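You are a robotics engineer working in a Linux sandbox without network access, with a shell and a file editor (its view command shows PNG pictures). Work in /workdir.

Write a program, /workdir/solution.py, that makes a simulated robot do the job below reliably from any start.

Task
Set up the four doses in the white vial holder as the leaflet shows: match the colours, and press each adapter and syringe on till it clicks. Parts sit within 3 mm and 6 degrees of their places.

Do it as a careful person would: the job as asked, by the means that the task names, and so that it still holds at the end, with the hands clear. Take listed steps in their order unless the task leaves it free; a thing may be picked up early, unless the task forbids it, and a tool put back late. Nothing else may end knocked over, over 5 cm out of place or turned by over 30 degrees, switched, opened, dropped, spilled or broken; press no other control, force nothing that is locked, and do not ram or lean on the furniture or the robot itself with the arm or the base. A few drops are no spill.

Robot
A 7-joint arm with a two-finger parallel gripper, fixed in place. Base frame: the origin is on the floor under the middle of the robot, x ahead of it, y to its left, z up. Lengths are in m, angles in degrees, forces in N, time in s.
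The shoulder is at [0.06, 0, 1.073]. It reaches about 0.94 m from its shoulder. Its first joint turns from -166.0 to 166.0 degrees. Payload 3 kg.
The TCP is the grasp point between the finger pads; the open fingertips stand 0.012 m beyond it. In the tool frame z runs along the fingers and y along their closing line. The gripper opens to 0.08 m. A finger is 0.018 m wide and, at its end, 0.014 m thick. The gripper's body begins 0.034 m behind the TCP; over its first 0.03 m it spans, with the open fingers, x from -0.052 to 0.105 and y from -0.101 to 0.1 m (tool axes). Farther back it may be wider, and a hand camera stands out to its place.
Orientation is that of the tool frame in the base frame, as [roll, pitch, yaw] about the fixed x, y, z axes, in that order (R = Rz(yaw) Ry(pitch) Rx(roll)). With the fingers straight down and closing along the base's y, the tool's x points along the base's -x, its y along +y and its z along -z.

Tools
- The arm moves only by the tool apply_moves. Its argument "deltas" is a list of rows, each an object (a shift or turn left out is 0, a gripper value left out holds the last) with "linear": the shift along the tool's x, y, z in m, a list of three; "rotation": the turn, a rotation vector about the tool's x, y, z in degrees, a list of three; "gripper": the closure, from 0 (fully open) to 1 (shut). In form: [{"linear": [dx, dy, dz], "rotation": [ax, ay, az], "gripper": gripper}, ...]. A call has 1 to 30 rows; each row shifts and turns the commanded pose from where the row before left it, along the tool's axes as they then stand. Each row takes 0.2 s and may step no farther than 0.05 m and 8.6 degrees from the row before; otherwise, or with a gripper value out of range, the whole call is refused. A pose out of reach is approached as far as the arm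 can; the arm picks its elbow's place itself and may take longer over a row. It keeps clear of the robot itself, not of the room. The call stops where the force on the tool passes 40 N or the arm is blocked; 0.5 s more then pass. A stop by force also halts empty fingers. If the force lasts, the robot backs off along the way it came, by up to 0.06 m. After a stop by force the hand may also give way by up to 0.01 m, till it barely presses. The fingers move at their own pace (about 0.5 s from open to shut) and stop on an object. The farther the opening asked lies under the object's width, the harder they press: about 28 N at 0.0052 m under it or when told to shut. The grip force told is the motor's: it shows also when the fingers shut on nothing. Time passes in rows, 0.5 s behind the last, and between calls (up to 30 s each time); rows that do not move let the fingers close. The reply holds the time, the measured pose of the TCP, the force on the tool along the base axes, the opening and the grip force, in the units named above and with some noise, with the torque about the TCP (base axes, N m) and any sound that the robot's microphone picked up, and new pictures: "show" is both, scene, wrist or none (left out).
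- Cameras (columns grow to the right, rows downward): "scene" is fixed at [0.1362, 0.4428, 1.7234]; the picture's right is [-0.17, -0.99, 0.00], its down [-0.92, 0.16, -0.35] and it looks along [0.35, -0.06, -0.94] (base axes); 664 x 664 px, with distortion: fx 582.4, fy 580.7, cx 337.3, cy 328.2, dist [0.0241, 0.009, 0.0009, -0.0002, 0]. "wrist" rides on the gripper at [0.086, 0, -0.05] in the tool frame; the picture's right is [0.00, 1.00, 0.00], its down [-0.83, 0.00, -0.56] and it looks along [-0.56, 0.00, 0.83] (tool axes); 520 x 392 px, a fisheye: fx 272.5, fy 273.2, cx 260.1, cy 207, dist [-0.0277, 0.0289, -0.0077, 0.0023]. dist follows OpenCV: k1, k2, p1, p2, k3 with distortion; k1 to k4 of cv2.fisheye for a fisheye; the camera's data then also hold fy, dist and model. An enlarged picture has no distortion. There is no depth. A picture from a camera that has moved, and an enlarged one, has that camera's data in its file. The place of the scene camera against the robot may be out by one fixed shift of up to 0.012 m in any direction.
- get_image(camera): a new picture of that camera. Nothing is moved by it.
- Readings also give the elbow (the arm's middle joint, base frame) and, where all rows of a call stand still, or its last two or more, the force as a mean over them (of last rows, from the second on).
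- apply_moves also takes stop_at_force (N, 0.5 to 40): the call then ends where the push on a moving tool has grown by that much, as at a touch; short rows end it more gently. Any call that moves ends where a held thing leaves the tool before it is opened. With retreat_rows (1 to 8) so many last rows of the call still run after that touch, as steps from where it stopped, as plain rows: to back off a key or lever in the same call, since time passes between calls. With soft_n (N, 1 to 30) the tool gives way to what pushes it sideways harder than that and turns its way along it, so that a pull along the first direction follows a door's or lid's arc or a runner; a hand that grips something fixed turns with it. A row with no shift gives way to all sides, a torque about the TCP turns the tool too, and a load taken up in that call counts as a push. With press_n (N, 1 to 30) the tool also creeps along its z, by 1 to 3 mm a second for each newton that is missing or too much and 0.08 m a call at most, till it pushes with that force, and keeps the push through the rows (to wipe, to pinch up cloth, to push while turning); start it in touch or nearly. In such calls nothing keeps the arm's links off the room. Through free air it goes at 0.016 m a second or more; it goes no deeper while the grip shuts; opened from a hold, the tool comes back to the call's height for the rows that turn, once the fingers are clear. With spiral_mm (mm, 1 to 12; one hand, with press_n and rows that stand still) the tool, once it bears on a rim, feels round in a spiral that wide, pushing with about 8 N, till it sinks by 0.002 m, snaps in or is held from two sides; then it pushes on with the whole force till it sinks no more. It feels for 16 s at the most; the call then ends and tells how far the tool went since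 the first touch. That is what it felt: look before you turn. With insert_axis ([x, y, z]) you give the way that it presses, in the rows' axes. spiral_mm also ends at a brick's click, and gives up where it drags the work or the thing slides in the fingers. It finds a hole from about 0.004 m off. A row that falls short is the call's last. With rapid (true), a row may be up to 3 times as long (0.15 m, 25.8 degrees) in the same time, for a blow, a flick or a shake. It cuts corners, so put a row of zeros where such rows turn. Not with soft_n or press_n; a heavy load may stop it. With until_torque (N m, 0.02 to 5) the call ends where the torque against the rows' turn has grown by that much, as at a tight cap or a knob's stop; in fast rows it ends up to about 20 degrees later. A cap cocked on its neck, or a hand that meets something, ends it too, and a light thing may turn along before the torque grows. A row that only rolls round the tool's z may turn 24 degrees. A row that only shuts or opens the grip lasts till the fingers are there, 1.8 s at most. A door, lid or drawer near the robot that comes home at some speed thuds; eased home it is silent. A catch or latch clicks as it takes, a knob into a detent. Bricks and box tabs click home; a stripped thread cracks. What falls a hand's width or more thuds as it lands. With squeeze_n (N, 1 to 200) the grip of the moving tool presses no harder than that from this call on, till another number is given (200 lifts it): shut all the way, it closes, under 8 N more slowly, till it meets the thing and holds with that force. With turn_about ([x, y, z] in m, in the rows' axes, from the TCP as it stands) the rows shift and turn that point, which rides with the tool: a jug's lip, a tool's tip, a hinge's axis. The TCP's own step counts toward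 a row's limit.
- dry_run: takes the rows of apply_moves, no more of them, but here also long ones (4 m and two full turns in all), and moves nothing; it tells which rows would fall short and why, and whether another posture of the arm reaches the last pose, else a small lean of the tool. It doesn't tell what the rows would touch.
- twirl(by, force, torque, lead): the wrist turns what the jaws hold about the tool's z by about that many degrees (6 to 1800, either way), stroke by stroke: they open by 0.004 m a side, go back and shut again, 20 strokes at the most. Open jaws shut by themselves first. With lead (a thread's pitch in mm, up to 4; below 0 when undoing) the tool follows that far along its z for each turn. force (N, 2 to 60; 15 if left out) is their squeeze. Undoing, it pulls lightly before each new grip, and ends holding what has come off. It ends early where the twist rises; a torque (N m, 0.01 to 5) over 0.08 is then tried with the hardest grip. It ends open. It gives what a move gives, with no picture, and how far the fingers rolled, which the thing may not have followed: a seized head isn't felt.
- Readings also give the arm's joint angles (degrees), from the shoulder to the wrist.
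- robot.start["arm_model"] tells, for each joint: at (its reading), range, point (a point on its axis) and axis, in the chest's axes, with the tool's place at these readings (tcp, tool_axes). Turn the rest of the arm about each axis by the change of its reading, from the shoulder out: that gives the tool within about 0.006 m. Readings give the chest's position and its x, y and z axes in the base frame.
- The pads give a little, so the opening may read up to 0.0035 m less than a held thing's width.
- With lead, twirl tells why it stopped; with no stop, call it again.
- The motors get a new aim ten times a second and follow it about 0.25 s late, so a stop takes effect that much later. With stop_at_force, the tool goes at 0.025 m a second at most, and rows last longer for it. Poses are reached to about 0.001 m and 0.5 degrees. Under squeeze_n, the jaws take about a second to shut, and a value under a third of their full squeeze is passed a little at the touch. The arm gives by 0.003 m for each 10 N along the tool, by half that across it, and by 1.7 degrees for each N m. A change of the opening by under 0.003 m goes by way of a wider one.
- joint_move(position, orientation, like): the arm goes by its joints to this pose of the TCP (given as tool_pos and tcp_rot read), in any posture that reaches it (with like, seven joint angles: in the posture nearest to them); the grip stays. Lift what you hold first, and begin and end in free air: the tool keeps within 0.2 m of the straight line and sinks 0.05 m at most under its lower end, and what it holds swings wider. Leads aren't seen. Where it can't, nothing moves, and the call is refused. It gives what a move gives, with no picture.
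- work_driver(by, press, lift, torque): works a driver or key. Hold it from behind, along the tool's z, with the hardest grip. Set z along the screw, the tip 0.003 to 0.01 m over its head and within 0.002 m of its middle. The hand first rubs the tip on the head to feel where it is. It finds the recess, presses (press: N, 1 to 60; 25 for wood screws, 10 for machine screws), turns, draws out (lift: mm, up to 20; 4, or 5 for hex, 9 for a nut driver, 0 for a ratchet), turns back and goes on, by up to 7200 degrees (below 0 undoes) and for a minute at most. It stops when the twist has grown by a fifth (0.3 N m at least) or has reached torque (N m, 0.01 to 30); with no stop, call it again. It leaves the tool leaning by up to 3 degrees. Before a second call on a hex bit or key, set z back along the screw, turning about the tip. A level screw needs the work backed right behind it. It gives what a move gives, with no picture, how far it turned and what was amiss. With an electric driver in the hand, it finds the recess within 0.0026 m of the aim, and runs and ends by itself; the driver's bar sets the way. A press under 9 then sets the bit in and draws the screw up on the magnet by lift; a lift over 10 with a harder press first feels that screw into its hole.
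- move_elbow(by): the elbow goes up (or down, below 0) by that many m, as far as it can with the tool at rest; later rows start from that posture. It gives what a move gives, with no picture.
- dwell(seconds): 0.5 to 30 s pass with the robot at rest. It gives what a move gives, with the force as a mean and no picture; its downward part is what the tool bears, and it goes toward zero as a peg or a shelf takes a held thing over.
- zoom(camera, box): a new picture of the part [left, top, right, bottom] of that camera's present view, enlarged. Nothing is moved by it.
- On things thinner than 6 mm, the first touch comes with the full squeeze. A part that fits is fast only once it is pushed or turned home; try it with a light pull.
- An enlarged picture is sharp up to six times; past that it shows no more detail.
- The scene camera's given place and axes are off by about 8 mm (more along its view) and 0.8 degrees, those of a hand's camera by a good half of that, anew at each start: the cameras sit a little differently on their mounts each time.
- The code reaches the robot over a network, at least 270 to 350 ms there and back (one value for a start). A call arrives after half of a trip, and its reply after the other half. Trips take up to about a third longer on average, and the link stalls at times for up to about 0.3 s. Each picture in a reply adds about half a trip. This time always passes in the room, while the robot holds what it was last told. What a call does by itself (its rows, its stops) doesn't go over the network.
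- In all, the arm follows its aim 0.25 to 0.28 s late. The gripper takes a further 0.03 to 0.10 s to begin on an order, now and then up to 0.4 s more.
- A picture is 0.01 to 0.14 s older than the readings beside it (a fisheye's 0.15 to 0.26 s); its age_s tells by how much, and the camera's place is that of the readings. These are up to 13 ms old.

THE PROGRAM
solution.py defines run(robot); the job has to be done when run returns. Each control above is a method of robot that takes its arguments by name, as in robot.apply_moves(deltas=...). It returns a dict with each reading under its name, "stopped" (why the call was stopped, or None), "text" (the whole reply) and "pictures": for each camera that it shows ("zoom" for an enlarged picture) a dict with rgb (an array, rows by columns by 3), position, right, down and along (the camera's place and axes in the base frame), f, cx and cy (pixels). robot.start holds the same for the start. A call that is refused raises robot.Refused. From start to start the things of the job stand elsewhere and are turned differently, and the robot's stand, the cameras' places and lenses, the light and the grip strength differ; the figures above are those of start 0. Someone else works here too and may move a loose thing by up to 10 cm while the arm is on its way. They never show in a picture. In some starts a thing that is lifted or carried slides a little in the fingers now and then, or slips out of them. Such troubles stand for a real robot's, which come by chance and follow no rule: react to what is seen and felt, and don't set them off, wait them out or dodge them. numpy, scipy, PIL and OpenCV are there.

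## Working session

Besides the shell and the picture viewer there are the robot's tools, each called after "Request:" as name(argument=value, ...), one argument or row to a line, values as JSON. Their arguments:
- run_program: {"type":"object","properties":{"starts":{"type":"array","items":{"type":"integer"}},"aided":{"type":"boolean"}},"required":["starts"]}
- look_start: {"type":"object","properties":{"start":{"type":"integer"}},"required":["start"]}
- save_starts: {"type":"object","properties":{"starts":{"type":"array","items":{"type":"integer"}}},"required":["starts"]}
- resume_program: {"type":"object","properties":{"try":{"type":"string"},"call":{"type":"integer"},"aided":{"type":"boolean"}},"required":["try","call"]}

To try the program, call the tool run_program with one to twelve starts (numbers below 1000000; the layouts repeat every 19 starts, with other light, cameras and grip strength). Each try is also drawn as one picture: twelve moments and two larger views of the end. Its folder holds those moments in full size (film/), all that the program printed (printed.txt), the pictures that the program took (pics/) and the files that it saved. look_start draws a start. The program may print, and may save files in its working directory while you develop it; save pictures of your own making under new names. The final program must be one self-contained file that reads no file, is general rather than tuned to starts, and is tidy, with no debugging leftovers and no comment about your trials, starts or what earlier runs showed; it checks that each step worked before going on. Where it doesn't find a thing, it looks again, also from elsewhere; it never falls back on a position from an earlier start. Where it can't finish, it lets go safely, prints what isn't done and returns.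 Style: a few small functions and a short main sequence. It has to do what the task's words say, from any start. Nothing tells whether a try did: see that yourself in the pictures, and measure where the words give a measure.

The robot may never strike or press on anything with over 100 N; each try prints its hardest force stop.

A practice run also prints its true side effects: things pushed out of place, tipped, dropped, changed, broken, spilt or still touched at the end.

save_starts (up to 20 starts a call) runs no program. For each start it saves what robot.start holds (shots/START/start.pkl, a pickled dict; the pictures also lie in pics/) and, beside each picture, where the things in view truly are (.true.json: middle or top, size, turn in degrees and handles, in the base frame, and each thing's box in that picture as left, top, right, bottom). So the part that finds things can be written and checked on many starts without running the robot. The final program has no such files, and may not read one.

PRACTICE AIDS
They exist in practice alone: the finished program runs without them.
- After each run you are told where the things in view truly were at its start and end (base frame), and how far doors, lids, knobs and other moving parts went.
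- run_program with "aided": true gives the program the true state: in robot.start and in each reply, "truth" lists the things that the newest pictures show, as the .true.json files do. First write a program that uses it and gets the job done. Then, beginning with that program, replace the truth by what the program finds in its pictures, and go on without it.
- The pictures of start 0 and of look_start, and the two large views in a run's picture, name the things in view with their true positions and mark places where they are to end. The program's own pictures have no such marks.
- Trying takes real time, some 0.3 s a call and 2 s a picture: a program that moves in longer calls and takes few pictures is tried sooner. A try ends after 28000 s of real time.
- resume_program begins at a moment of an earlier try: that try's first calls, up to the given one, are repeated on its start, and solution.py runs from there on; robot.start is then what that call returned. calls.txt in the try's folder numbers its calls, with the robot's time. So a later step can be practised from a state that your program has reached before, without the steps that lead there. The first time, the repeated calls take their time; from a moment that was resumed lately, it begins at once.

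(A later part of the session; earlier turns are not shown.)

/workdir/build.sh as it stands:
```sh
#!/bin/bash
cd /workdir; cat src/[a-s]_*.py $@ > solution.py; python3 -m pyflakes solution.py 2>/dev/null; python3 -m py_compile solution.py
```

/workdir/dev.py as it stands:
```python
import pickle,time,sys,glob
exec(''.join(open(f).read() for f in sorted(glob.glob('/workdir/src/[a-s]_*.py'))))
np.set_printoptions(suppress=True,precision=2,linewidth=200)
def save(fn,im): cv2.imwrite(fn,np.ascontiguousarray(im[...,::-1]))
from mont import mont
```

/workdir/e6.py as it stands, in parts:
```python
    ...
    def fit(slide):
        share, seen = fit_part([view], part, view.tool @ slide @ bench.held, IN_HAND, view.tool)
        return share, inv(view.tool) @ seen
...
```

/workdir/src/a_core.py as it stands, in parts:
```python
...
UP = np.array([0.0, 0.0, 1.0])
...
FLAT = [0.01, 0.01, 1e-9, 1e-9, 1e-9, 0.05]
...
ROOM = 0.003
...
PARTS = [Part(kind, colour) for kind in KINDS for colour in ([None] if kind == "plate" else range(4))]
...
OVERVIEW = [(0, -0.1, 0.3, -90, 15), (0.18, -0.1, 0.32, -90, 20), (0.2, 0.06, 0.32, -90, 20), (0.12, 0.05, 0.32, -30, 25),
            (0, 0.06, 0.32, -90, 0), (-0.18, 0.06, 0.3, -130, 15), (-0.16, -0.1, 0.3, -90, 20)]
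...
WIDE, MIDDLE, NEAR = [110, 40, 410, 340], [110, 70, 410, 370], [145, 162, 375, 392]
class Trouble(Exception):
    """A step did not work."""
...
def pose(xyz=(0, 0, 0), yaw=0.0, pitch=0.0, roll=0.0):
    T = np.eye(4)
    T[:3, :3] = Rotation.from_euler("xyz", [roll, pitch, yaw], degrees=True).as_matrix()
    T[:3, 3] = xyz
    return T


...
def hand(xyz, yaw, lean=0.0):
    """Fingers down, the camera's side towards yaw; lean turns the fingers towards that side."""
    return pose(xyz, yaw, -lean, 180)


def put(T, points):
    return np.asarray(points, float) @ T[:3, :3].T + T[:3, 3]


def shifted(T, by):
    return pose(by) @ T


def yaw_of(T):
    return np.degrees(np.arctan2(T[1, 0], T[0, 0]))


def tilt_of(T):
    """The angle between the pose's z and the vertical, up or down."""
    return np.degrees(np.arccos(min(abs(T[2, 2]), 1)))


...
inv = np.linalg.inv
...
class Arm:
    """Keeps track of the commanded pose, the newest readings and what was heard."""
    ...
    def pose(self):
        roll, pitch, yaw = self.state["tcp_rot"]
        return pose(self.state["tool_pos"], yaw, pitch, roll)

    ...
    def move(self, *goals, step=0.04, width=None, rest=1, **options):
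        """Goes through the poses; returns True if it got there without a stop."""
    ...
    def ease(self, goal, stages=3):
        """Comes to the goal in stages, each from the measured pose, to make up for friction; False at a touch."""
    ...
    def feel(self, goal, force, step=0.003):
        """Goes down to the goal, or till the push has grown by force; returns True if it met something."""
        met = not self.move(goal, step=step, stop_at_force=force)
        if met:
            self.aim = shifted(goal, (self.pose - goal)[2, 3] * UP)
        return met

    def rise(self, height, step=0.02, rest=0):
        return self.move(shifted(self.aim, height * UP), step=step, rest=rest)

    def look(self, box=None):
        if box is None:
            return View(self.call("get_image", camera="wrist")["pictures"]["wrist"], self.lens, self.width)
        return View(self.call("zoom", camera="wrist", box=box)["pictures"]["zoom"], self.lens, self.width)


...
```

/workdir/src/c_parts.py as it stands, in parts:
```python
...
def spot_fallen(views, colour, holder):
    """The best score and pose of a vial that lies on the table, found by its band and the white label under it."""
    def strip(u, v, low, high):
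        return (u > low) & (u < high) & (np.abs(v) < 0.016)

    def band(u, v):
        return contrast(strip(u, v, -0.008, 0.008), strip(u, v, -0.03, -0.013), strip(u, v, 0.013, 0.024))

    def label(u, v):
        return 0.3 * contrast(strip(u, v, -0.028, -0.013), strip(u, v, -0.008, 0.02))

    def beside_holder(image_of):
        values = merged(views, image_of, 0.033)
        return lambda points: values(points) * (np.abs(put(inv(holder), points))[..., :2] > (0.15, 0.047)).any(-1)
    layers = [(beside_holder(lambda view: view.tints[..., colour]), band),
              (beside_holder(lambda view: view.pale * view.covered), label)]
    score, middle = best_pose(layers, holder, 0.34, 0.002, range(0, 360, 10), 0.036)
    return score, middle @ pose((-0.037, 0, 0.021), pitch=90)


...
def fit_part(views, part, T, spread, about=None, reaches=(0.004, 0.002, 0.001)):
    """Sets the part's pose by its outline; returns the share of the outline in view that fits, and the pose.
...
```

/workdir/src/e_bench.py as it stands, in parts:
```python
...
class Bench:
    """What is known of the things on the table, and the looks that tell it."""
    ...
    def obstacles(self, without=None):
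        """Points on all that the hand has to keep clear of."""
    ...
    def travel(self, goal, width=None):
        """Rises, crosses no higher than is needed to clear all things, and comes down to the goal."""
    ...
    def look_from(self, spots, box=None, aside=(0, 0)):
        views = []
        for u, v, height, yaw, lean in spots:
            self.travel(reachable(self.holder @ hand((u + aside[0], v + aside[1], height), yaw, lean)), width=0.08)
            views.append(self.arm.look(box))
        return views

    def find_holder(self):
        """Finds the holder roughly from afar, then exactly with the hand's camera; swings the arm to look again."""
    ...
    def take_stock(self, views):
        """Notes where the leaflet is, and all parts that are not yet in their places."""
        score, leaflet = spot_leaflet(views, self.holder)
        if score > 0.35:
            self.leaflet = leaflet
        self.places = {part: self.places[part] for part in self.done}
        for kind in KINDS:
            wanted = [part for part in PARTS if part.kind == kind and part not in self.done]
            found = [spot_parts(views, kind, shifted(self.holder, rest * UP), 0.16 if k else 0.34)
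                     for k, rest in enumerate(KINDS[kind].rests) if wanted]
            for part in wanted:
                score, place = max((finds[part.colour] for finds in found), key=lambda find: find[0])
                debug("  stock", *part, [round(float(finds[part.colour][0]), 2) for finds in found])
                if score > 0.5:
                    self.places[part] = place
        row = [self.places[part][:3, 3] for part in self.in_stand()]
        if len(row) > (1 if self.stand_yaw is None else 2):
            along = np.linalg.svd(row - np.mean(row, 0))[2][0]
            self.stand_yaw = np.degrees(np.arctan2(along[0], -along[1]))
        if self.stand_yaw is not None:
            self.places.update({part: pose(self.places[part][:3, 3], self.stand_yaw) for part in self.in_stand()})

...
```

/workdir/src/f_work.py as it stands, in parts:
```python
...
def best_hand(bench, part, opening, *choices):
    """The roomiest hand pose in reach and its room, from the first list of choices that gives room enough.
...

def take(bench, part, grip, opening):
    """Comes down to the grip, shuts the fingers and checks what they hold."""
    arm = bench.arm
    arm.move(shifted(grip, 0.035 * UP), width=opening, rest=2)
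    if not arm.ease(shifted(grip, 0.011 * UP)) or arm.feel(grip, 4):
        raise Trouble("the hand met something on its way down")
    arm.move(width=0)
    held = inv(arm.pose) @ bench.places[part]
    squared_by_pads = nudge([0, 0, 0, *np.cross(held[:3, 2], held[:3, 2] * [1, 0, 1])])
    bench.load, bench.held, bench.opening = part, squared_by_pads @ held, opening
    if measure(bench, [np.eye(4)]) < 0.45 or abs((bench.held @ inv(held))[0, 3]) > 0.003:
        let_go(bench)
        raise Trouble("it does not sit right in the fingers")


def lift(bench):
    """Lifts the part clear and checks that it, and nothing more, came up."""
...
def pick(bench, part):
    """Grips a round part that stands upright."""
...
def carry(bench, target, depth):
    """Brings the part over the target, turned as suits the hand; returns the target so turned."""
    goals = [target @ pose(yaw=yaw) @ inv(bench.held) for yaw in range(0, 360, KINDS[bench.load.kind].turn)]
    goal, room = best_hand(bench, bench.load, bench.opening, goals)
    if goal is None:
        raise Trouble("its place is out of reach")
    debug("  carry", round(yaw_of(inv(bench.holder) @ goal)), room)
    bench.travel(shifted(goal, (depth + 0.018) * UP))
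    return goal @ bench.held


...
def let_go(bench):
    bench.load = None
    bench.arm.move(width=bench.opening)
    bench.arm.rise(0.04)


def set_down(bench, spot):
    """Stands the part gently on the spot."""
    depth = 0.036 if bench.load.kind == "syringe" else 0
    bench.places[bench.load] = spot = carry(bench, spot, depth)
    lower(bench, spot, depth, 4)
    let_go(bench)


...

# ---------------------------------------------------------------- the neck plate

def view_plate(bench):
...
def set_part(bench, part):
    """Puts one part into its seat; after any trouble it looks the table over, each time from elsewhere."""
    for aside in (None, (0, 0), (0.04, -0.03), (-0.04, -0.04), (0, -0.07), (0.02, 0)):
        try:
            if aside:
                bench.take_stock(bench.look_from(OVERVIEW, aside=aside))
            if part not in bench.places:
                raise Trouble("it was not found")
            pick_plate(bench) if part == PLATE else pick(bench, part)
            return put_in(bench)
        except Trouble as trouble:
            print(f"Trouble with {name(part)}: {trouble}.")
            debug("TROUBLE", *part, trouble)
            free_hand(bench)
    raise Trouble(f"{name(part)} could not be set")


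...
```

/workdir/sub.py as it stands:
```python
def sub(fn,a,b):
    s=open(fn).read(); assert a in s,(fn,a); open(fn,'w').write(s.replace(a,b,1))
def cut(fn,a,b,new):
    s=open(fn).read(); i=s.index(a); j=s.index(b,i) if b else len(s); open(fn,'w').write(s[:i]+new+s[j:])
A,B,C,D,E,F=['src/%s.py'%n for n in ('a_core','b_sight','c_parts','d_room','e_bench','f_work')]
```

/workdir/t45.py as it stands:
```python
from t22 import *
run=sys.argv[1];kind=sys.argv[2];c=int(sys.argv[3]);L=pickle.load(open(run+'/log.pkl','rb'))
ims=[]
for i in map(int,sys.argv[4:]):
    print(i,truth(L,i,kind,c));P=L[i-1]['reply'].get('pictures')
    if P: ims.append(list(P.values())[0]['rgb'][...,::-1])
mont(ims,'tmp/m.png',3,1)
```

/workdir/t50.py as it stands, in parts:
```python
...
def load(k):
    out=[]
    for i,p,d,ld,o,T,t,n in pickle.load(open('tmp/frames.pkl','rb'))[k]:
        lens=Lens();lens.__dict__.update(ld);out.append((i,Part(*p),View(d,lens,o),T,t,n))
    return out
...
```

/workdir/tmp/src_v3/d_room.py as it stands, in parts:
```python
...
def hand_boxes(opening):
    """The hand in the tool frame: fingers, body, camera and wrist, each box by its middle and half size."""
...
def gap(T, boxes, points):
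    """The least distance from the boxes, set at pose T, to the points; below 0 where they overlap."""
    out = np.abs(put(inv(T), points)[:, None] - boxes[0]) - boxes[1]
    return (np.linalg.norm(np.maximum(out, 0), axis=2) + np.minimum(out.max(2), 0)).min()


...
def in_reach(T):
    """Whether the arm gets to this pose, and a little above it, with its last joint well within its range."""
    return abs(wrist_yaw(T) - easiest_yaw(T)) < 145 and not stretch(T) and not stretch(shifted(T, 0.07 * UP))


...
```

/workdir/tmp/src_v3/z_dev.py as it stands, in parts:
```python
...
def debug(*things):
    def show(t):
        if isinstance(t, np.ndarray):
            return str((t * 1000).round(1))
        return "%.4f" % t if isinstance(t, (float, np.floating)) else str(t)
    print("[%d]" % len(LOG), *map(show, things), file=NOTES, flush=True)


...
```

```bash
cd /workdir; cp -r src tmp/src_v4; cat > e12.py <<'EOF'
from sub import *
sub(E,'''                if score > 0.5:
                    self.places[part] = place
''','''                if score < 0.5 and kind == "vial":
                    score, place = spot_fallen(views, part.colour, self.holder)
                    debug("  fallen", score, place[:3, 3], place[:3, 2])
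                if score > 0.5:
                    self.places[part] = place
''')
sub(C,'''    return score, middle @ pose((-0.037, 0, 0.021), pitch=90)''','''    return score / 1.3, middle @ pose((-0.037, 0, 0)) @ LYING''')
sub(A,'''MOUNT = ''','''LYING = pose((0, 0, 0.021), pitch=90)
MOUNT = ''')
sub(F,'''# ---------------------------------------------------------------- the neck plate
''','''def stand_up(bench, part):
    """Takes a lying vial lightly by its cap, so that it swings onto its foot as the cap is raised."""
    arm, ground = bench.arm, bench.places[part] @ inv(LYING)
    grips = [ground @ pose((0.067, 0, 0.021), pitch=lean) @ hand(0.005 * UP, yaw)
             for yaw in (0, 180) for lean in (0, 10, 20, 30)]
    grip, room = best_hand(bench, part, 0.032, grips)
    debug("stand up", room)
    if room < 0:
        raise Trouble("it has fallen where the hand has no room")
    bench.travel(shifted(grip, 0.06 * UP), width=0.06)
    view = arm.look(WIDE)
    _, lies = spot_fallen([view], part.colour, bench.holder)
    share, lies = fit_part([view], part, lies, FLAT, lies @ inv(LYING))
    debug("  hover", share, (lies - bench.places[part])[:3, 3], yaw_of(inv(ground) @ lies @ inv(LYING)))
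    if share < 0.4 or np.linalg.norm((lies - bench.places[part])[:3, 3]) > 0.012:
        raise Trouble("it is no longer where it was seen")
    grip, back = lies @ inv(bench.places[part]) @ grip, -lies[:3, 2]
    come_down(arm, grip, 0.032)
    arm.move(width=0, squeeze_n=3, rest=8)
    arm.move(shifted(grip, 0.006 * back + 0.046 * UP), shifted(grip, 0.038 * back + 0.044 * UP), step=0.004, rest=2)
    arm.move(width=0.06, squeeze_n=200, rest=3)
    arm.rise(0.04)


# ---------------------------------------------------------------- the neck plate
''')
sub(F,'''def take(bench, part, grip, opening):
    """Comes down to the grip, shuts the fingers and checks what they hold."""
    arm = bench.arm
    arm.move(shifted(grip, 0.035 * UP), width=opening, rest=2)
    if not arm.ease(shifted(grip, 0.011 * UP)) or arm.feel(grip, 4):
        raise Trouble("the hand met something on its way down")
''','''def come_down(arm, grip, opening):
    arm.move(shifted(grip, 0.035 * UP), width=opening, rest=2)
    if not arm.ease(shifted(grip, 0.011 * UP)) or arm.feel(grip, 4):
        raise Trouble("the hand met something on its way down")


def take(bench, part, grip, opening):
    """Comes down to the grip, shuts the fingers and checks what they hold."""
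    arm = bench.arm
    come_down(arm, grip, opening)
''')
sub(F,'''            if part not in bench.places:
                raise Trouble("it was not found")
''','''            if part in bench.places and tilt_of(bench.places[part]) > 45:
                stand_up(bench, part)
                bench.take_stock(bench.look_from(OVERVIEW))
            if part not in bench.places or tilt_of(bench.places[part]) > 45:
                raise Trouble("it was not found standing")
''')
EOF
python3 e12.py
cat > src/y_tip.py <<'EOF'


def tip_over(bench, part, yaw, spot=None):
    arm = bench.arm
    pick(bench, part)
    lift(bench)
    spot = bench.places[part] if spot is None else bench.holder @ pose(spot)
    target = pose(spot[:3, 3] + 0.018 * UP, yaw_of(bench.holder) + yaw, pitch=45)
    goals = [target @ pose(yaw=a) @ inv(bench.held) for a in range(0, 360, 30)]
    goal = max(filter(in_reach, goals), key=lambda T: T[2, 0])
    bench.travel(goal)
    bench.opening = 0.06
    let_go(bench)
    del bench.places[part]


def run(robot):
    bench = Bench(Arm(robot))
    bench.find_holder()
    options = []
    for part in PARTS[:4]:
        points = bench.obstacles(part)
        for yaw in range(0, 360, 30):
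            ground = pose(bench.places[part][:3, 3], yaw_of(bench.holder) + yaw)
            room = gap(ground, (np.array([[0.04, 0, 0.1]]), np.array([[0.08, 0.04, 0.1]])), points)
            options.append((min(room, 0.02) + 0.01 * np.random.rand(), part, yaw))
    _, part, yaw = max(options)
    print(part, yaw, _)
    tip_over(bench, part, yaw)
    debug("NOTE tipped")
    try:
        set_part(bench, part)
        print("set")
    except Trouble as trouble:
        print(trouble)
EOF
./build.sh src/y_tip.py src/z_dev.py
```

```text
(no output)
```

Request:
run_program(
  starts=[1,2,3,6],
  aided=true,
)

```text
start 1: the program crashed; ended at 97 s after 35 calls; force stops 0; side effects: dk green vial is still touched; picture: runs/027_start1/film.png
truly, at the start (base frame, m): neck plate middle [0.441, 0.655, 0.746], turned -41.0 degrees; blue band vial middle [0.117, 0.679, 0.775], turned 132.0 degrees; red band vial middle [0.328, 0.469, 0.775], turned -81.0 degrees; green band vial middle [0.263, 0.776, 0.775], turned 166.0 degrees; yellow band vial middle [0.191, 0.716, 0.775], turned -128.0 degrees; blue vial adapter middle [0.338, 0.359, 0.757], turned -32.0 degrees; blue band syringe middle [0.553, 0.492, 0.811], turned -47.0 degrees; red vial adapter middle [0.265, 0.566, 0.757], turned 99.0 degrees; red band syringe middle [0.473, 0.415, 0.811], turned -47.0 degrees; green vial adapter middle [0.23, 0.614, 0.757], turned -27.0 degrees; green band syringe middle [0.514, 0.453, 0.811], turned -47.0 degrees; yellow vial adapter middle [0.18, 0.507, 0.757], turned 91.0 degrees; yellow band syringe middle [0.431, 0.376, 0.811], turned -47.0 degrees
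truly, at the end (base frame, m): neck plate middle [0.441, 0.655, 0.746], turned -41.0 degrees; blue band vial middle [0.117, 0.679, 0.775], turned 132.0 degrees; red band vial middle [0.328, 0.469, 0.775], turned -81.0 degrees; green band vial middle [0.262, 0.775, 0.784], turned 166.0 degrees; yellow band vial middle [0.191, 0.716, 0.775], turned -128.0 degrees; blue vial adapter middle [0.338, 0.359, 0.757], turned -32.0 degrees; blue band syringe middle [0.553, 0.492, 0.811], turned -47.0 degrees; red vial adapter middle [0.265, 0.566, 0.757], turned 99.0 degrees; red band syringe middle [0.473, 0.415, 0.811], turned -47.0 degrees; green vial adapter middle [0.23, 0.614, 0.757], turned -27.0 degrees; green band syringe middle [0.514, 0.453, 0.811], turned -47.0 degrees; yellow band syringe middle [0.431, 0.376, 0.811], turned -47.0 degrees; red tape gun middle [0.062, 0.838, 0.769], turned 55.0 degrees; dose leaflet middle [0.55, 0.853, 0.873], turned -37.0 degrees; syringe stand middle [0.492, 0.434, 0.76], turned -47.0 degrees
truly, parts that move: left spill locker door turns from 0 (shut) to 105 (open) degrees: 0 at the start, 0 to 0 on the way, 0 at the end
Part(kind='vial', colour=2) 150 0.027580879932765125
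Traceback (most recent call last):
  File "solution.py", line 1153, in run
    plain_run(robot)
    ~~~~~~~~~^^^^^^^
  File "solution.py", line 1108, in run
    tip_over(bench, part, yaw)
    ~~~~~~~~^^^^^^^^^^^^^^^^^^
  File "solution.py", line 1089, in tip_over
    goal = max(filter(in_reach, goals), key=lambda T: T[2, 0])
ValueError: max() iterable argument is empty

start 2: the program ran to its end; ended at 572 s after 170 calls; force stops 0; side effects: none; picture: runs/027_start2/film.png
truly, at the start (base frame, m): neck plate middle [0.44, 0.423, 0.746], turned -43.0 degrees; blue band vial middle [0.213, 0.535, 0.775], turned 31.0 degrees; red band vial middle [0.15, 0.339, 0.775], turned 86.0 degrees; green band vial middle [0.296, 0.567, 0.775], turned -156.0 degrees; yellow band vial middle [0.115, 0.452, 0.775], turned -37.0 degrees; blue vial adapter middle [0.355, 0.259, 0.757], turned 38.0 degrees; blue band syringe middle [0.615, 0.32, 0.811], turned -46.0 degrees; red vial adapter middle [0.438, 0.131, 0.757], turned -3.0 degrees; red band syringe middle [0.536, 0.243, 0.811], turned -46.0 degrees; green vial adapter middle [0.362, 0.14, 0.757], turned 10.0 degrees; green band syringe middle [0.576, 0.282, 0.811], turned -46.0 degrees; yellow vial adapter middle [0.311, 0.183, 0.757], turned -99.0 degrees; yellow band syringe middle [0.494, 0.204, 0.811], turned -46.0 degrees; red tape gun middle [0.062, 0.626, 0.769], turned 55.0 degrees
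truly, at the end (base frame, m): neck plate middle [0.44, 0.423, 0.746], turned -43.0 degrees; blue band vial middle [0.213, 0.535, 0.775], turned 31.0 degrees; red band vial middle [0.16, 0.324, 0.775], turned 76.0 degrees; green band vial middle [0.296, 0.567, 0.775], turned -156.0 degrees; yellow band vial middle [0.085, 0.519, 0.761], turned 154.0 degrees; blue vial adapter middle [0.355, 0.259, 0.757], turned 38.0 degrees; blue band syringe middle [0.615, 0.32, 0.811], turned -46.0 degrees; red vial adapter middle [0.438, 0.131, 0.757], turned -3.0 degrees; red band syringe middle [0.536, 0.243, 0.811], turned -46.0 degrees; green vial adapter middle [0.362, 0.14, 0.757], turned 10.0 degrees; green band syringe middle [0.576, 0.282, 0.811], turned -46.0 degrees; yellow vial adapter middle [0.311, 0.183, 0.757], turned -99.0 degrees; yellow band syringe middle [0.494, 0.204, 0.811], turned -46.0 degrees; red tape gun middle [0.062, 0.626, 0.769], turned 55.0 degrees; brown ward carton right bottom flap middle [-0.184, 0.7, 0.744], turned to -0.0 degrees (shut 90.0, open 0.0); brown ward carton right wall middle [-0.122, 0.761, 0.744], turned to 2.0 degrees (shut 90.0, open 0.0)
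truly, parts that move: left spill locker door turns from 0 (shut) to 105 (open) degrees: 0 at the start, 0 to 0 on the way, 0 at the end; brown ward carton right bottom flap turns from 90 (shut) to 0 (open) degrees: -0 at the start, -0 to -0 on the way, -0 at the end; brown ward carton right wall turns from 90 (shut) to 0 (open) degrees: 2 at the start, 2 to 2 on the way, 2 at the end
Part(kind='vial', colour=3) 210 0.02975533007679909
Trouble with the vial of dose 4: it was not found standing.
Trouble with the vial of dose 4: it was not found standing.
Trouble with the vial of dose 4: it was not found standing.
Trouble with the vial of dose 4: it is no longer where it was seen.
Trouble with the vial of dose 4: it is no longer where it was seen.
Trouble with the vial of dose 4: it is no longer where it was seen.
the vial of dose 4 could not be set

start 3: the program crashed; ended at 96 s after 35 calls; force stops 0; side effects: dk yellow vial is still touched; picture: runs/027_start3/film.png
truly, at the start (base frame, m): neck plate middle [0.46, 0.521, 0.746], turned -28.0 degrees; blue band vial middle [0.294, 0.405, 0.775], turned 176.0 degrees; red band vial middle [0.144, 0.425, 0.775], turned -141.0 degrees; green band vial middle [0.221, 0.651, 0.775], turned 131.0 degrees; yellow band vial middle [0.146, 0.584, 0.775], turned 109.0 degrees; blue vial adapter middle [0.215, 0.465, 0.757], turned -80.0 degrees; blue band syringe middle [0.56, 0.322, 0.811], turned -45.0 degrees; red vial adapter middle [0.291, 0.26, 0.757], turned 121.0 degrees; red band syringe middle [0.483, 0.243, 0.811], turned -45.0 degrees; green vial adapter middle [0.303, 0.614, 0.757], turned 120.0 degrees; green band syringe middle [0.522, 0.283, 0.811], turned -45.0 degrees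; yellow vial adapter middle [0.173, 0.354, 0.757], turned 31.0 degrees; yellow band syringe middle [0.441, 0.203, 0.811], turned -45.0 degrees; syringe stand middle [0.501, 0.263, 0.76], turned -45.0 degrees
truly, at the end (base frame, m): neck plate middle [0.46, 0.521, 0.746], turned -28.0 degrees; blue band vial middle [0.294, 0.405, 0.775], turned 176.0 degrees; red band vial middle [0.144, 0.425, 0.775], turned -141.0 degrees; green band vial middle [0.221, 0.651, 0.775], turned 131.0 degrees; yellow band vial middle [0.145, 0.583, 0.784], turned 109.0 degrees; blue vial adapter middle [0.215, 0.465, 0.757], turned -80.0 degrees; blue band syringe middle [0.56, 0.322, 0.811], turned -45.0 degrees; red band syringe middle [0.483, 0.243, 0.811], turned -45.0 degrees; green vial adapter middle [0.303, 0.614, 0.757], turned 120.0 degrees; green band syringe middle [0.522, 0.283, 0.811], turned -45.0 degrees; yellow band syringe middle [0.441, 0.203, 0.811], turned -45.0 degrees; red tape gun middle [0.062, 0.696, 0.769], turned 55.0 degrees; brown ward carton right wall middle [-0.122, 0.832, 0.744], turned to 2.0 degrees (shut 90.0, open 0.0); brown ward carton right top flap middle [-0.06, 0.894, 0.744], turned to -0.0 degrees (shut 90.0, open 0.0); brown ward carton right bottom flap middle [-0.184, 0.77, 0.744], turned to -0.0 degrees (shut 90.0, open 0.0); dose leaflet middle [0.525, 0.744, 0.873], turned -40.0 degrees
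truly, parts that move: left spill locker door turns from 0 (shut) to 105 (open) degrees: 0 at the start, 0 to 0 on the way, 0 at the end; brown ward carton right wall turns from 90 (shut) to 0 (open) degrees: 2 at the start, 2 to 2 on the way, 2 at the end; brown ward carton right top flap turns from 90 (shut) to 0 (open) degrees: -0 at the start, -0 to -0 on the way, -0 at the end; brown ward carton right bottom flap turns from 90 (shut) to 0 (open) degrees: -0 at the start, -0 to -0 on the way, -0 at the end
Part(kind='vial', colour=3) 150 0.027962664037226623
Traceback (most recent call last):
  File "solution.py", line 1153, in run
    plain_run(robot)
    ~~~~~~~~~^^^^^^^
  File "solution.py", line 1108, in run
    tip_over(bench, part, yaw)
    ~~~~~~~~^^^^^^^^^^^^^^^^^^
  File "solution.py", line 1089, in tip_over
    goal = max(filter(in_reach, goals), key=lambda T: T[2, 0])
ValueError: max() iterable argument is empty

start 6: the program crashed; ended at 98 s after 35 calls; force stops 0; side effects: dk red vial is still touched; picture: runs/027_start6/film.png
truly, at the start (base frame, m): neck plate middle [0.526, 0.537, 0.746], turned -43.0 degrees; blue band vial middle [0.253, 0.382, 0.775], turned -90.0 degrees; red band vial middle [0.31, 0.741, 0.775], turned 144.0 degrees; green band vial middle [0.214, 0.608, 0.775], turned -141.0 degrees; yellow band vial middle [0.357, 0.284, 0.775], turned -97.0 degrees; blue vial adapter middle [0.221, 0.53, 0.757], turned -73.0 degrees; blue band syringe middle [0.566, 0.381, 0.811], turned -44.0 degrees; red vial adapter middle [0.312, 0.431, 0.757], turned -29.0 degrees; red band syringe middle [0.49, 0.301, 0.811], turned -44.0 degrees; green vial adapter middle [0.143, 0.529, 0.757], turned -87.0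 degrees; green band syringe middle [0.529, 0.341, 0.811], turned -44.0 degrees; yellow vial adapter middle [0.183, 0.455, 0.757], turned 109.0 degrees; yellow band syringe middle [0.45, 0.26, 0.811], turned -44.0 degrees; red tape gun middle [0.097, 0.732, 0.769], turned 55.0 degrees
truly, at the end (base frame, m): neck plate middle [0.526, 0.537, 0.746], turned -43.0 degrees; red band vial middle [0.311, 0.741, 0.785], turned 144.0 degrees; green band vial middle [0.214, 0.608, 0.775], turned -141.0 degrees; yellow band vial middle [0.357, 0.284, 0.775], turned -97.0 degrees; blue vial adapter middle [0.221, 0.53, 0.757], turned -73.0 degrees; blue band syringe middle [0.566, 0.381, 0.811], turned -44.0 degrees; red band syringe middle [0.49, 0.301, 0.811], turned -44.0 degrees; green vial adapter middle [0.143, 0.529, 0.757], turned -87.0 degrees; green band syringe middle [0.529, 0.341, 0.811], turned -44.0 degrees; yellow vial adapter middle [0.183, 0.455, 0.757], turned 109.0 degrees; yellow band syringe middle [0.45, 0.26, 0.811], turned -44.0 degrees; red tape gun middle [0.097, 0.732, 0.769], turned 55.0 degrees; dose leaflet middle [0.649, 0.682, 0.873], turned -55.0 degrees; brown ward carton back top flap middle [-0.047, 0.957, 0.751], turned to 0.0 degrees (shut 90.0, open 0.0)
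truly, parts that move: left spill locker door turns from 0 (shut) to 105 (open) degrees: 0 at the start, 0 to 0 on the way, 0 at the end; brown ward carton back top flap turns from 90 (shut) to 0 (open) degrees: 0 at the start, 0 to 0 on the way, 0 at the end; brown ward carton right top flap turns from 90 (shut) to 0 (open) degrees: -0 at the start, -0 to -0 on the way, -0 at the end
Part(kind='vial', colour=1) 30 0.029813046123980565
Traceback (most recent call last):
  File "solution.py", line 1153, in run
    plain_run(robot)
    ~~~~~~~~~^^^^^^^
  File "solution.py", line 1108, in run
    tip_over(bench, part, yaw)
    ~~~~~~~~^^^^^^^^^^^^^^^^^^
  File "solution.py", line 1089, in tip_over
    goal = max(filter(in_reach, goals), key=lambda T: T[2, 0])
ValueError: max() iterable argument is empty
```

```bash
cd /workdir; grep -v "stock" runs/027_start2/notes.txt | cut -c1-170; grep "stock vial 3" runs/027_start2/notes.txt; python3 - <<'EOF'
import pickle
L=pickle.load(open('/workdir/runs/027_start2/log.pkl','rb'))
last=None
for i,l in enumerate(L,1):
    for t in l['reply'].get('truth',[]):
        if t['name']=='yellow band vial':
            s=(t['centre'],t.get('tilt'))
            if s!=last: print(i,l['reply'].get('time'),s)
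            last=s
EOF
```

```text
[24] holder [351.6 364.5 740. ] -45.0222 0.0002 [  0.2  -0.8 -11.2  -0.7   7.5  -0.7] 0.9813
[24] pick vial 3 -10 0 0 0.0371
[26]   hover 0.9556 [-1.   1.2  0.3] 1.2000
[33]   held 0.0192 0.9700 [-0.1 -0.3 -0.4] tilt -1.1 yaw -0.0 [0. 0. 0.]
[34]   weight [-0.31, -0.03, -0.33]
[35]   held 0.0192 0.9900 [ 0.1 -0.1 -0.1] tilt -0.2 yaw -0.0 [0. 0. 0.]
[38] NOTE tipped
[38] TROUBLE vial 3 it was not found standing
[40] HEARD thud
[53]   fallen 0.8916 [ 94.4 490.1 761. ] [-423.  -906.1    0. ]
[53] stand up 0.0232
[55]   hover 0.6333 [0.2 0.1 0. ] -2.2053
[78]   fallen 0.8949 [110.  514.1 761. ] [-423.  -906.1    0. ]
[78] TROUBLE vial 3 it was not found standing
[93]   fallen 0.8902 [114.1 512.3 761. ] [-573.9 -818.9    0. ]
[93] stand up 0.0377
[95]   hover 0.8778 [-5.9  3.3  0. ] 8.4890
[118]   fallen 0.9048 [107.1 544.8 761. ] [-573.9 -818.9    0. ]
[118] TROUBLE vial 3 it was not found standing
[133]   fallen 0.8771 [105.7 546.3 761. ] [-573.9 -818.9    0. ]
[133] stand up 0.0619
[135]   hover 0.2333 [-4.4  7.7  0. ] 10.9190
[135] TROUBLE vial 3 it is no longer where it was seen
[150]   fallen 0.8712 [108.5 546.3 761. ] [-573.9 -818.9    0. ]
[150] stand up 0.0599
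[152]   hover 0.2111 [-5.2  6.7  0. ] 8.3284
[152] TROUBLE vial 3 it is no longer where it was seen
[167]   fallen 0.8974 [105.7 546.3 761. ] [-573.9 -818.9    0. ]
[167] stand up 0.0619
[169]   hover 0.2444 [-4.6  7.7  0. ] 10.7236
[169] TROUBLE vial 3 it is no longer where it was seen
[24]   stock vial 3 [0.77, 0.25, 0.28]
[53]   stock vial 3 [0.46, 0.3, 0.22]
[78]   stock vial 3 [0.44, 0.31, 0.2]
[93]   stock vial 3 [0.39, 0.33, 0.23]
[118]   stock vial 3 [0.45, 0.28, 0.2]
[133]   stock vial 3 [0.42, 0.26, 0.22]
[150]   stock vial 3 [0.41, 0.31, 0.23]
[167]   stock vial 3 [0.46, 0.39, 0.24]
1 7.9 ([0.115, 0.452, 0.775], 0)
32 93.1 ([0.114, 0.452, 0.775], 0)
34 95.8 ([0.114, 0.452, 0.784], 0)
36 100.7 ([0.091, 0.458, 0.782], 45)
37 102.5 ([0.086, 0.438, 0.782], 45)
38 103.9 ([0.085, 0.438, 0.822], 45)
39 105.3 ([0.085, 0.437, 0.862], 45)
40 111.2 ([0.079, 0.461, 0.761], 90)
61 180.1 ([0.078, 0.462, 0.76], 90)
62 185.6 ([0.096, 0.494, 0.794], 72)
63 187.2 ([0.092, 0.486, 0.761], 90)
101 318.4 ([0.092, 0.486, 0.76], 90)
102 323.9 ([0.11, 0.519, 0.792], 68)
103 325.6 ([0.085, 0.519, 0.761], 90)
```

```bash
cd /workdir; cat t31.py; python3 t31.py runs/027_start2 33 41; python3 t31.py runs/027_start2 56 65; python3 t31.py runs/027_start2 100 104; python3 t45.py runs/027_start2 vial 3 55 95 135
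```

```text
from dev import *
L=pickle.load(open(sys.argv[1]+'/log.pkl','rb'))
for i in range(int(sys.argv[2])-1,min(len(L),int(sys.argv[3]))):
    l=L[i];r=l['reply']
    if 'tool_pos' in r:
        print(i+1,len(l['arguments'].get('deltas',[])),l['arguments'].get('stop_at_force',''),'aim',(l.get('after',l['aim'])[:3,3]*1000).round(1),'pos',np.array(r['tool_pos'])*1000,r['tcp_rot'][:2],'F',r['force'],r['grip_width'],r['grasp_force'],(r['stopped'] or '')[:60],r.get('heard',''))
34 5  aim [115.3 451.  819.3] pos [115.4 450.5 818.7] [-179.8, -0.3] F [0.1, 0.2, -0.4] 0.0192 41.2  
36 15  aim [ 69.  464.2 808.7] pos [ 68.7 463.9 807.8] [-179.2, -45.5] F [-0.3, -0.2, 0.3] 0.0191 40.7  
37 1  aim [ 69.  464.2 808.7] pos [ 68.6 463.9 807.6] [-179.2, -45.4] F [0.3, 0.1, -0.8] 0.0599 0.0  
38 3  aim [ 69.  464.2 848.7] pos [ 68.3 463.4 847.6] [-179.2, -45.4] F [-0.6, 0.5, -0.6] 0.0599 0.0  
39 3  aim [ 69.  464.2 888.7] pos [ 68.5 463.  887.8] [-179.2, -45.3] F [0.0, -1.1, -0.2] 0.0599 0.1  
40 25  aim [ 280.9  293.8 1040. ] pos [ 278.2  292.6 1039.8] [-179.7, -14.8] F [-0.3, -0.8, 0.3] 0.0799 0.0  thud
56 3  aim [ 64.  430.7 801. ] pos [ 63.6 431.4 800.1] [-179.9, 0.1] F [-0.7, 0.3, -1.1] 0.0319 0.1  
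57 2 5 aim [ 64.  430.7 792.4] pos [ 64.2 430.3 792. ] [-179.9, 0.1] F [0.9, -0.2, 0.3] 0.0319 0.1  
58 2 5 aim [ 64.  430.7 784.5] pos [ 63.3 430.4 784.5] [-179.9, 0.0] F [0.3, 0.7, -0.2] 0.0319 0.0  
59 2 5 aim [ 64.  430.7 777. ] pos [ 64.1 431.2 776.1] [-179.9, 0.0] F [0.7, 0.2, 0.5] 0.0319 0.0  
60 5 4 aim [ 64.  430.7 766. ] pos [ 63.5 430.2 766.3] [-179.9, 0.1] F [0.1, 1.1, 0.2] 0.0319 0.0  
61 8  aim [ 64.  430.7 766. ] pos [ 63.1 430.1 766.4] [179.8, 0.0] F [0.3, -0.1, -0.2] 0.0201 5.5  
62 23  aim [ 81.4 464.4 810. ] pos [ 81.6 464.  809.9] [179.8, 0.0] F [-0.1, 0.0, -1.0] 0.0203 3.6  
63 3  aim [ 81.4 464.4 810. ] pos [ 81.6 464.1 810. ] [179.8, 0.0] F [0.4, 0.0, 1.1] 0.0597 0.0  
64 3  aim [ 81.4 464.4 850. ] pos [ 81.6 464.4 850.5] [179.8, 0.0] F [-0.1, 0.3, -0.2] 0.0597 0.1  
65 15  aim [ 280.9  293.8 1040. ] pos [ 282.3  295.6 1039.8] [-180.0, -15.2] F [0.1, -0.1, 0.0] 0.08 0.1  
100 5 4 aim [ 78.3 455.6 766. ] pos [ 78.5 455.4 765.8] [179.9, 0.0] F [0.0, 0.2, 0.2] 0.032 0.1  
101 8  aim [ 78.3 455.6 766. ] pos [ 78.3 455.4 766. ] [179.9, 0.0] F [0.2, -0.5, 0.4] 0.02 5.2  
102 23  aim [ 95.3 489.6 810. ] pos [ 95.8 489.8 809.4] [179.7, 0.3] F [-0.5, -0.1, -0.5] 0.0197 4.2  
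103 3  aim [ 95.3 489.6 810. ] pos [ 95.8 489.8 809.5] [179.7, 0.3] F [-0.2, 0.4, -0.2] 0.0599 0.1  
104 3  aim [ 95.3 489.6 850. ] pos [ 95.2 489.8 848.7] [179.7, 0.4] F [0.4, 0.7, 0.1] 0.0599 0.0  
55 {'name': 'yellow band vial', 'centre': [0.079, 0.461, 0.761], 'size': [0.042, 0.042, 0.069], 'yaw': 153.0, 'tilt': 90, 'foot_top_z': [0.738, 0.785]}
95 {'name': 'yellow band vial', 'centre': [0.092, 0.486, 0.761], 'size': [0.042, 0.042, 0.069], 'yaw': 154.0, 'tilt': 90, 'foot_top_z': [0.737, 0.785]}
135 {'name': 'yellow band vial', 'centre': [0.085, 0.519, 0.761], 'size': [0.042, 0.042, 0.069], 'yaw': 154.0, 'tilt': 90, 'foot_top_z': [0.735, 0.787]}
```

View /workdir/tmp/m.png

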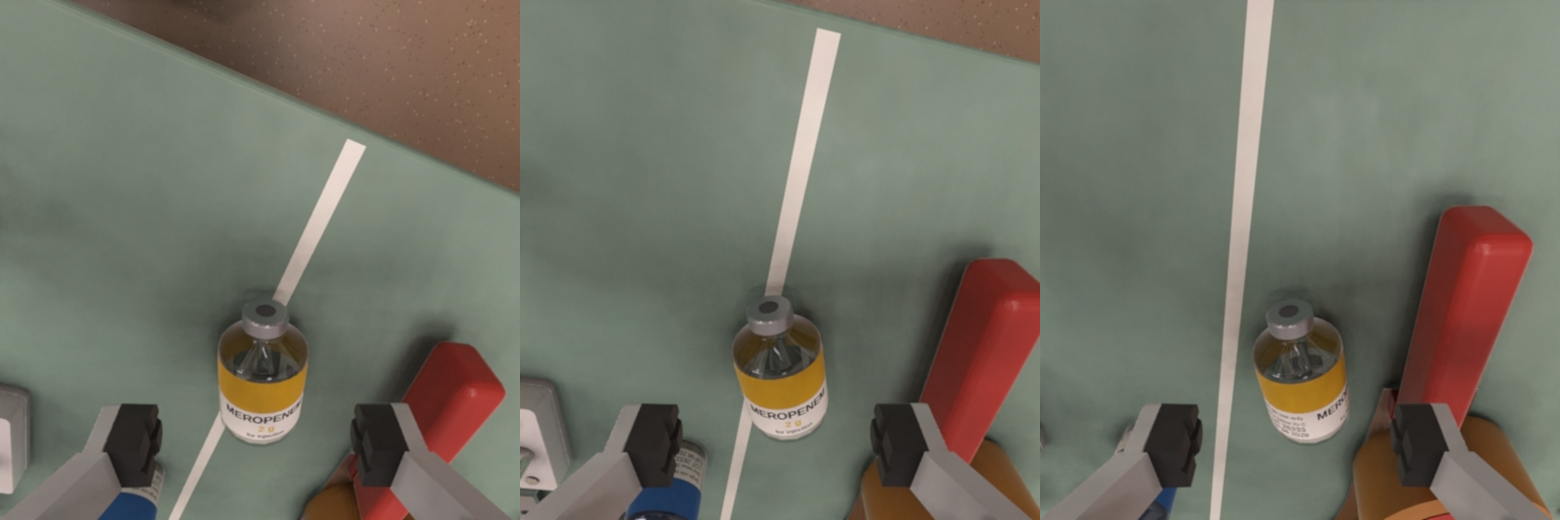

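```bash
cd /workdir; cat > e13.py <<'EOF'
from sub import *
cut(F,'def stand_up(','# ---------------------------------------------------------------- the neck plate','''def stand_up(bench, part):
    """Takes a lying vial aslant by its cap and turns it till it settles on its foot."""
    def aslant(*ways):
        return [ground @ pose((0.066, 0, 0.021), pitch=lean) @ hand(0.005 * UP, yaw) for yaw, lean in ways]
    arm, place = bench.arm, bench.places[part]
    ground = place @ inv(LYING)
    grip, room = best_hand(bench, part, 0.034, aslant((180, 40), (180, 50)), aslant((0, 30), (180, 30)),
                           aslant((0, 20)), aslant((0, 10), (0, 0)))
    debug("stand up", room, grip is not None and round(np.degrees(np.arcsin(grip[2, 0]))))
    if room < 0:
        raise Trouble("it has fallen where the hand has no room")
    bench.travel(shifted(grip, 0.06 * UP), width=0.06)
    view = arm.look(WIDE)
    share, lies = max((fit_part([view], part, place @ pose(roll=turn), FLAT, ground) for turn in (0, -6, 6)),
                      key=lambda fit: fit[0])
    debug("  hover", share, (lies - place)[:3, 3], yaw_of(inv(ground) @ lies @ inv(LYING)))
    if share < 0.4:
        raise Trouble("it is no longer where it was seen")
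    come_down(arm, lies @ inv(place) @ grip, 0.034)
    arm.move(width=0)
    bench.load, bench.held, bench.opening = part, inv(arm.pose) @ lies, 0.05
    bench.places[part] = ground @ pose((0.03, 0, 0))
    carry(bench, bench.places[part], 0, 0 if ... else 0)
    arm.feel(shifted(arm.aim, -0.03 * UP), 3)
    let_go(bench)


''')
EOF
sed -n 1,5p src/f_work.py >/dev/null; echo
```

```text
(no output)
```

```bash
cd /workdir; cat > e13.py <<'EOF'
from sub import *
cut(F,'def stand_up(','# ---------------------------------------------------------------- the neck plate','''def stand_up(bench, part):
    """Takes a lying vial aslant by its cap and stands it on its foot."""
    def aslant(yaw, *leans):
        return [ground @ pose((0.066, 0, 0.021), pitch=lean) @ hand(0.005 * UP, yaw) for lean in leans]
    arm, place = bench.arm, bench.places[part]
    ground = place @ inv(LYING)
    grip, room = best_hand(bench, part, 0.034, aslant(180, 45), aslant(0, 30), aslant(0, 20))
    debug("stand up", room, grip is not None and round(np.degrees(np.arcsin(grip[2, 0]))))
    if room < 0:
        raise Trouble("it has fallen where the hand has no room")
    bench.travel(shifted(grip, 0.06 * UP), width=0.06)
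    view = arm.look(WIDE)
    share, lies = max((fit_part([view], part, ground @ pose(yaw=turn) @ LYING, FLAT, ground) for turn in (0, -6, 6)),
                      key=lambda fit: fit[0])
    debug("  hover", share, (lies - place)[:3, 3], yaw_of(inv(ground) @ lies @ inv(LYING)))
    if share < 0.4:
        raise Trouble("it is no longer where it was seen")
    come_down(arm, lies @ inv(place) @ grip, 0.034)
    arm.move(width=0)
    bench.load, bench.held, bench.opening = part, inv(arm.pose) @ lies, 0.034
    set_down(bench, ground @ pose((0.035, 0, 0)))


''')
sub(F,'''    if goal is None:
        raise Trouble("its place is out of reach")''','''    if room < -ROOM:
        raise Trouble("the hand can't get to its place")''')
EOF
python3 e13.py
cat > src/y_tip.py <<'EOF'


def run(robot):
    bench = Bench(Arm(robot))
    arm = bench.arm
    bench.find_holder()
    options = []
    for part in PARTS[:4]:
        points = bench.obstacles(part)
        for yaw in range(0, 360, 30):
            ground = pose(bench.places[part][:3, 3], yaw_of(bench.holder) + yaw)
            room = gap(ground, (np.array([[0.04, 0, 0.1]]), np.array([[0.08, 0.04, 0.1]])), points)
            target = ground @ pose(0.016 * UP, pitch=44)
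            for a in (0, 180):
                goal = target @ hand(0.069 * UP, a)
                if in_reach(goal) and gap(goal, hand_boxes(0.04), points) > 0.005 and put(inv(bench.holder), target[:3, 3])[0] > -0.2:
                    options.append((min(room, 0.01) + 0.01 * np.random.rand(), part, yaw, a))
    _, part, yaw, a = max(options)
    print(part, yaw, _)
    pick(bench, part)
    lift(bench)
    target = pose(bench.places[part][:3, 3], yaw_of(bench.holder) + yaw) @ pose(0.016 * UP, pitch=44)
    goals = [target @ pose(yaw=b) @ inv(bench.held) for b in range(0, 360, 2)]
    bench.travel(min(goals, key=lambda T: np.linalg.norm(T - target @ hand(0.069 * UP, a))))
    bench.opening = 0.05
    let_go(bench)
    del bench.places[part]
    debug("NOTE tipped")
    try:
        set_part(bench, part)
        print("set")
    except Trouble as trouble:
        print(trouble)
EOF
./build.sh src/y_tip.py src/z_dev.py; grep -h "carry" runs/02[23]*/notes.txt | awk '{print $NF}' | sort -n | head -5
```

```text
0.0057
0.0058
0.0058
0.0059
0.0060
```

Request:
run_program(
  starts=[1,3,6],
  aided=true,
)

```text
start 1: the program ran to its end; ended at 340 s after 107 calls; force stops 0; side effects: none; picture: runs/028_start1/film.png
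truly, at the start (base frame, m): neck plate middle [0.441, 0.655, 0.746], turned -41.0 degrees; blue band vial middle [0.117, 0.679, 0.775], turned 132.0 degrees; red band vial middle [0.328, 0.469, 0.775], turned -81.0 degrees; green band vial middle [0.263, 0.776, 0.775], turned 166.0 degrees; yellow band vial middle [0.191, 0.716, 0.775], turned -128.0 degrees; blue vial adapter middle [0.338, 0.359, 0.757], turned -32.0 degrees; blue band syringe middle [0.553, 0.492, 0.811], turned -47.0 degrees; red vial adapter middle [0.265, 0.566, 0.757], turned 99.0 degrees; red band syringe middle [0.473, 0.415, 0.811], turned -47.0 degrees; green vial adapter middle [0.23, 0.614, 0.757], turned -27.0 degrees; green band syringe middle [0.514, 0.453, 0.811], turned -47.0 degrees; yellow vial adapter middle [0.18, 0.507, 0.757], turned 91.0 degrees; yellow band syringe middle [0.431, 0.376, 0.811], turned -47.0 degrees
truly, at the end (base frame, m): neck plate middle [0.441, 0.655, 0.746], turned -41.0 degrees; blue band vial middle [0.117, 0.679, 0.775], turned 132.0 degrees; red band vial middle [0.33, 0.599, 0.781], turned 59.0 degrees; green band vial middle [0.263, 0.776, 0.775], turned 166.0 degrees; yellow band vial middle [0.191, 0.716, 0.775], turned -128.0 degrees; blue vial adapter middle [0.338, 0.359, 0.757], turned -32.0 degrees; blue band syringe middle [0.553, 0.492, 0.811], turned -47.0 degrees; red vial adapter middle [0.265, 0.566, 0.757], turned 99.0 degrees; red band syringe middle [0.473, 0.415, 0.811], turned -47.0 degrees; green vial adapter middle [0.23, 0.614, 0.757], turned -27.0 degrees; green band syringe middle [0.514, 0.453, 0.811], turned -47.0 degrees; yellow vial adapter middle [0.18, 0.507, 0.757], turned 91.0 degrees; syringe stand middle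 [0.492, 0.434, 0.76], turned -47.0 degrees; dose leaflet middle [0.55, 0.853, 0.873], turned -37.0 degrees; red tape gun middle [0.062, 0.838, 0.769], turned 55.0 degrees
truly, parts that move: left spill locker door turns from 0 (shut) to 105 (open) degrees: 0 at the start, 0 to 0 on the way, 0 at the end
Part(kind='vial', colour=1) 270 0.013985668702574706
Trouble with the vial of dose 2: it was not found standing.
set

start 3: the program crashed; ended at 102 s after 36 calls; force stops 0; side effects: dk red vial is still touched; picture: runs/028_start3/film.png
truly, at the start (base frame, m): neck plate middle [0.46, 0.521, 0.746], turned -28.0 degrees; blue band vial middle [0.294, 0.405, 0.775], turned 176.0 degrees; red band vial middle [0.144, 0.425, 0.775], turned -141.0 degrees; green band vial middle [0.221, 0.651, 0.775], turned 131.0 degrees; yellow band vial middle [0.146, 0.584, 0.775], turned 109.0 degrees; blue vial adapter middle [0.215, 0.465, 0.757], turned -80.0 degrees; blue band syringe middle [0.56, 0.322, 0.811], turned -45.0 degrees; red vial adapter middle [0.291, 0.26, 0.757], turned 121.0 degrees; red band syringe middle [0.483, 0.243, 0.811], turned -45.0 degrees; green vial adapter middle [0.303, 0.614, 0.757], turned 120.0 degrees; green band syringe middle [0.522, 0.283, 0.811], turned -45.0 degrees; yellow vial adapter middle [0.173, 0.354, 0.757], turned 31.0 degrees; yellow band syringe middle [0.441, 0.203, 0.811], turned -45.0 degrees; syringe stand middle [0.501, 0.263, 0.76], turned -45.0 degrees
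truly, at the end (base frame, m): neck plate middle [0.46, 0.521, 0.746], turned -28.0 degrees; blue band vial middle [0.294, 0.405, 0.775], turned 176.0 degrees; red band vial middle [0.12, 0.419, 0.795], turned 111.0 degrees; green band vial middle [0.221, 0.651, 0.775], turned 131.0 degrees; yellow band vial middle [0.146, 0.584, 0.775], turned 109.0 degrees; blue vial adapter middle [0.215, 0.465, 0.757], turned -80.0 degrees; blue band syringe middle [0.56, 0.322, 0.811], turned -45.0 degrees; red vial adapter middle [0.291, 0.26, 0.757], turned 121.0 degrees; red band syringe middle [0.483, 0.243, 0.811], turned -45.0 degrees; green vial adapter middle [0.303, 0.614, 0.757], turned 120.0 degrees; green band syringe middle [0.522, 0.283, 0.811], turned -45.0 degrees; yellow vial adapter middle [0.173, 0.354, 0.757], turned 31.0 degrees; yellow band syringe middle [0.441, 0.203, 0.811], turned -45.0 degrees; red tape gun middle [0.062, 0.696, 0.769], turned 55.0 degrees; syringe stand middle [0.501, 0.263, 0.76], turned -45.0 degrees
truly, parts that move: left spill locker door turns from 0 (shut) to 105 (open) degrees: 0 at the start, 0 to 0 on the way, 0 at the end
Part(kind='vial', colour=1) 240 0.018702867113164094
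Traceback (most recent call last):
  File "solution.py", line 1150, in run
    plain_run(robot)
    ~~~~~~~~~^^^^^^^
  File "solution.py", line 1102, in run
    bench.travel(min(goals, key=lambda T: np.linalg.norm(T - target @ hand(0.069 * UP, a))))
    ~~~~~~~~~~~~^^^^^^^^^^^^^^^^^^^^^^^^^^^^^^^^^^^^^^^^^^^^^^^^^^^^^^^^^^^^^^^^^^^^^^^^^^^^
  File "solution.py", line 707, in travel
    raise Trouble("the arm was stopped on its way")
<run_path>.Trouble: the arm was stopped on its way

start 6: the program ran to its end; ended at 121 s after 49 calls; force stops 0; side effects: none; picture: runs/028_start6/film.png
truly, at the start (base frame, m): neck plate middle [0.526, 0.537, 0.746], turned -43.0 degrees; blue band vial middle [0.253, 0.382, 0.775], turned -90.0 degrees; red band vial middle [0.31, 0.741, 0.775], turned 144.0 degrees; green band vial middle [0.214, 0.608, 0.775], turned -141.0 degrees; yellow band vial middle [0.357, 0.284, 0.775], turned -97.0 degrees; blue vial adapter middle [0.221, 0.53, 0.757], turned -73.0 degrees; blue band syringe middle [0.566, 0.381, 0.811], turned -44.0 degrees; red vial adapter middle [0.312, 0.431, 0.757], turned -29.0 degrees; red band syringe middle [0.49, 0.301, 0.811], turned -44.0 degrees; green vial adapter middle [0.143, 0.529, 0.757], turned -87.0 degrees; green band syringe middle [0.529, 0.341, 0.811], turned -44.0 degrees; yellow vial adapter middle [0.183, 0.455, 0.757], turned 109.0 degrees; yellow band syringe middle [0.45, 0.26, 0.811], turned -44.0 degrees; red tape gun middle [0.097, 0.732, 0.769], turned 55.0 degrees
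truly, at the end (base frame, m): neck plate middle [0.526, 0.537, 0.746], turned -43.0 degrees; blue band vial middle [0.209, 0.363, 0.761], turned 109.0 degrees; red band vial middle [0.31, 0.741, 0.775], turned 144.0 degrees; green band vial middle [0.214, 0.608, 0.775], turned -141.0 degrees; yellow band vial middle [0.357, 0.284, 0.775], turned -97.0 degrees; blue vial adapter middle [0.221, 0.53, 0.757], turned -73.0 degrees; blue band syringe middle [0.566, 0.381, 0.811], turned -44.0 degrees; red vial adapter middle [0.312, 0.431, 0.757], turned -29.0 degrees; red band syringe middle [0.49, 0.301, 0.811], turned -44.0 degrees; green vial adapter middle [0.143, 0.529, 0.757], turned -87.0 degrees; green band syringe middle [0.529, 0.341, 0.811], turned -44.0 degrees; yellow vial adapter middle [0.183, 0.455, 0.757], turned 109.0 degrees; yellow band syringe middle [0.45, 0.26, 0.811], turned -44.0 degrees; syringe stand middle [0.508, 0.321, 0.76], turned -44.0 degrees; red tape gun middle [0.097, 0.732, 0.769], turned 55.0 degrees
truly, parts that move: left spill locker door turns from 0 (shut) to 105 (open) degrees: 0 at the start, 0 to 0 on the way, 0 at the end
Part(kind='vial', colour=0) 240 0.016242590003788228
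Trouble with the vial of dose 1: it was not found standing.
Trouble with the vial of dose 1: the arm was stopped on its way.
Trouble with the vial of dose 1: the arm was stopped on its way.
Trouble with the vial of dose 1: the arm was stopped on its way.
Trouble with the vial of dose 1: the arm was stopped on its way.
Trouble with the vial of dose 1: the arm was stopped on its way.
the vial of dose 1 could not be set
```

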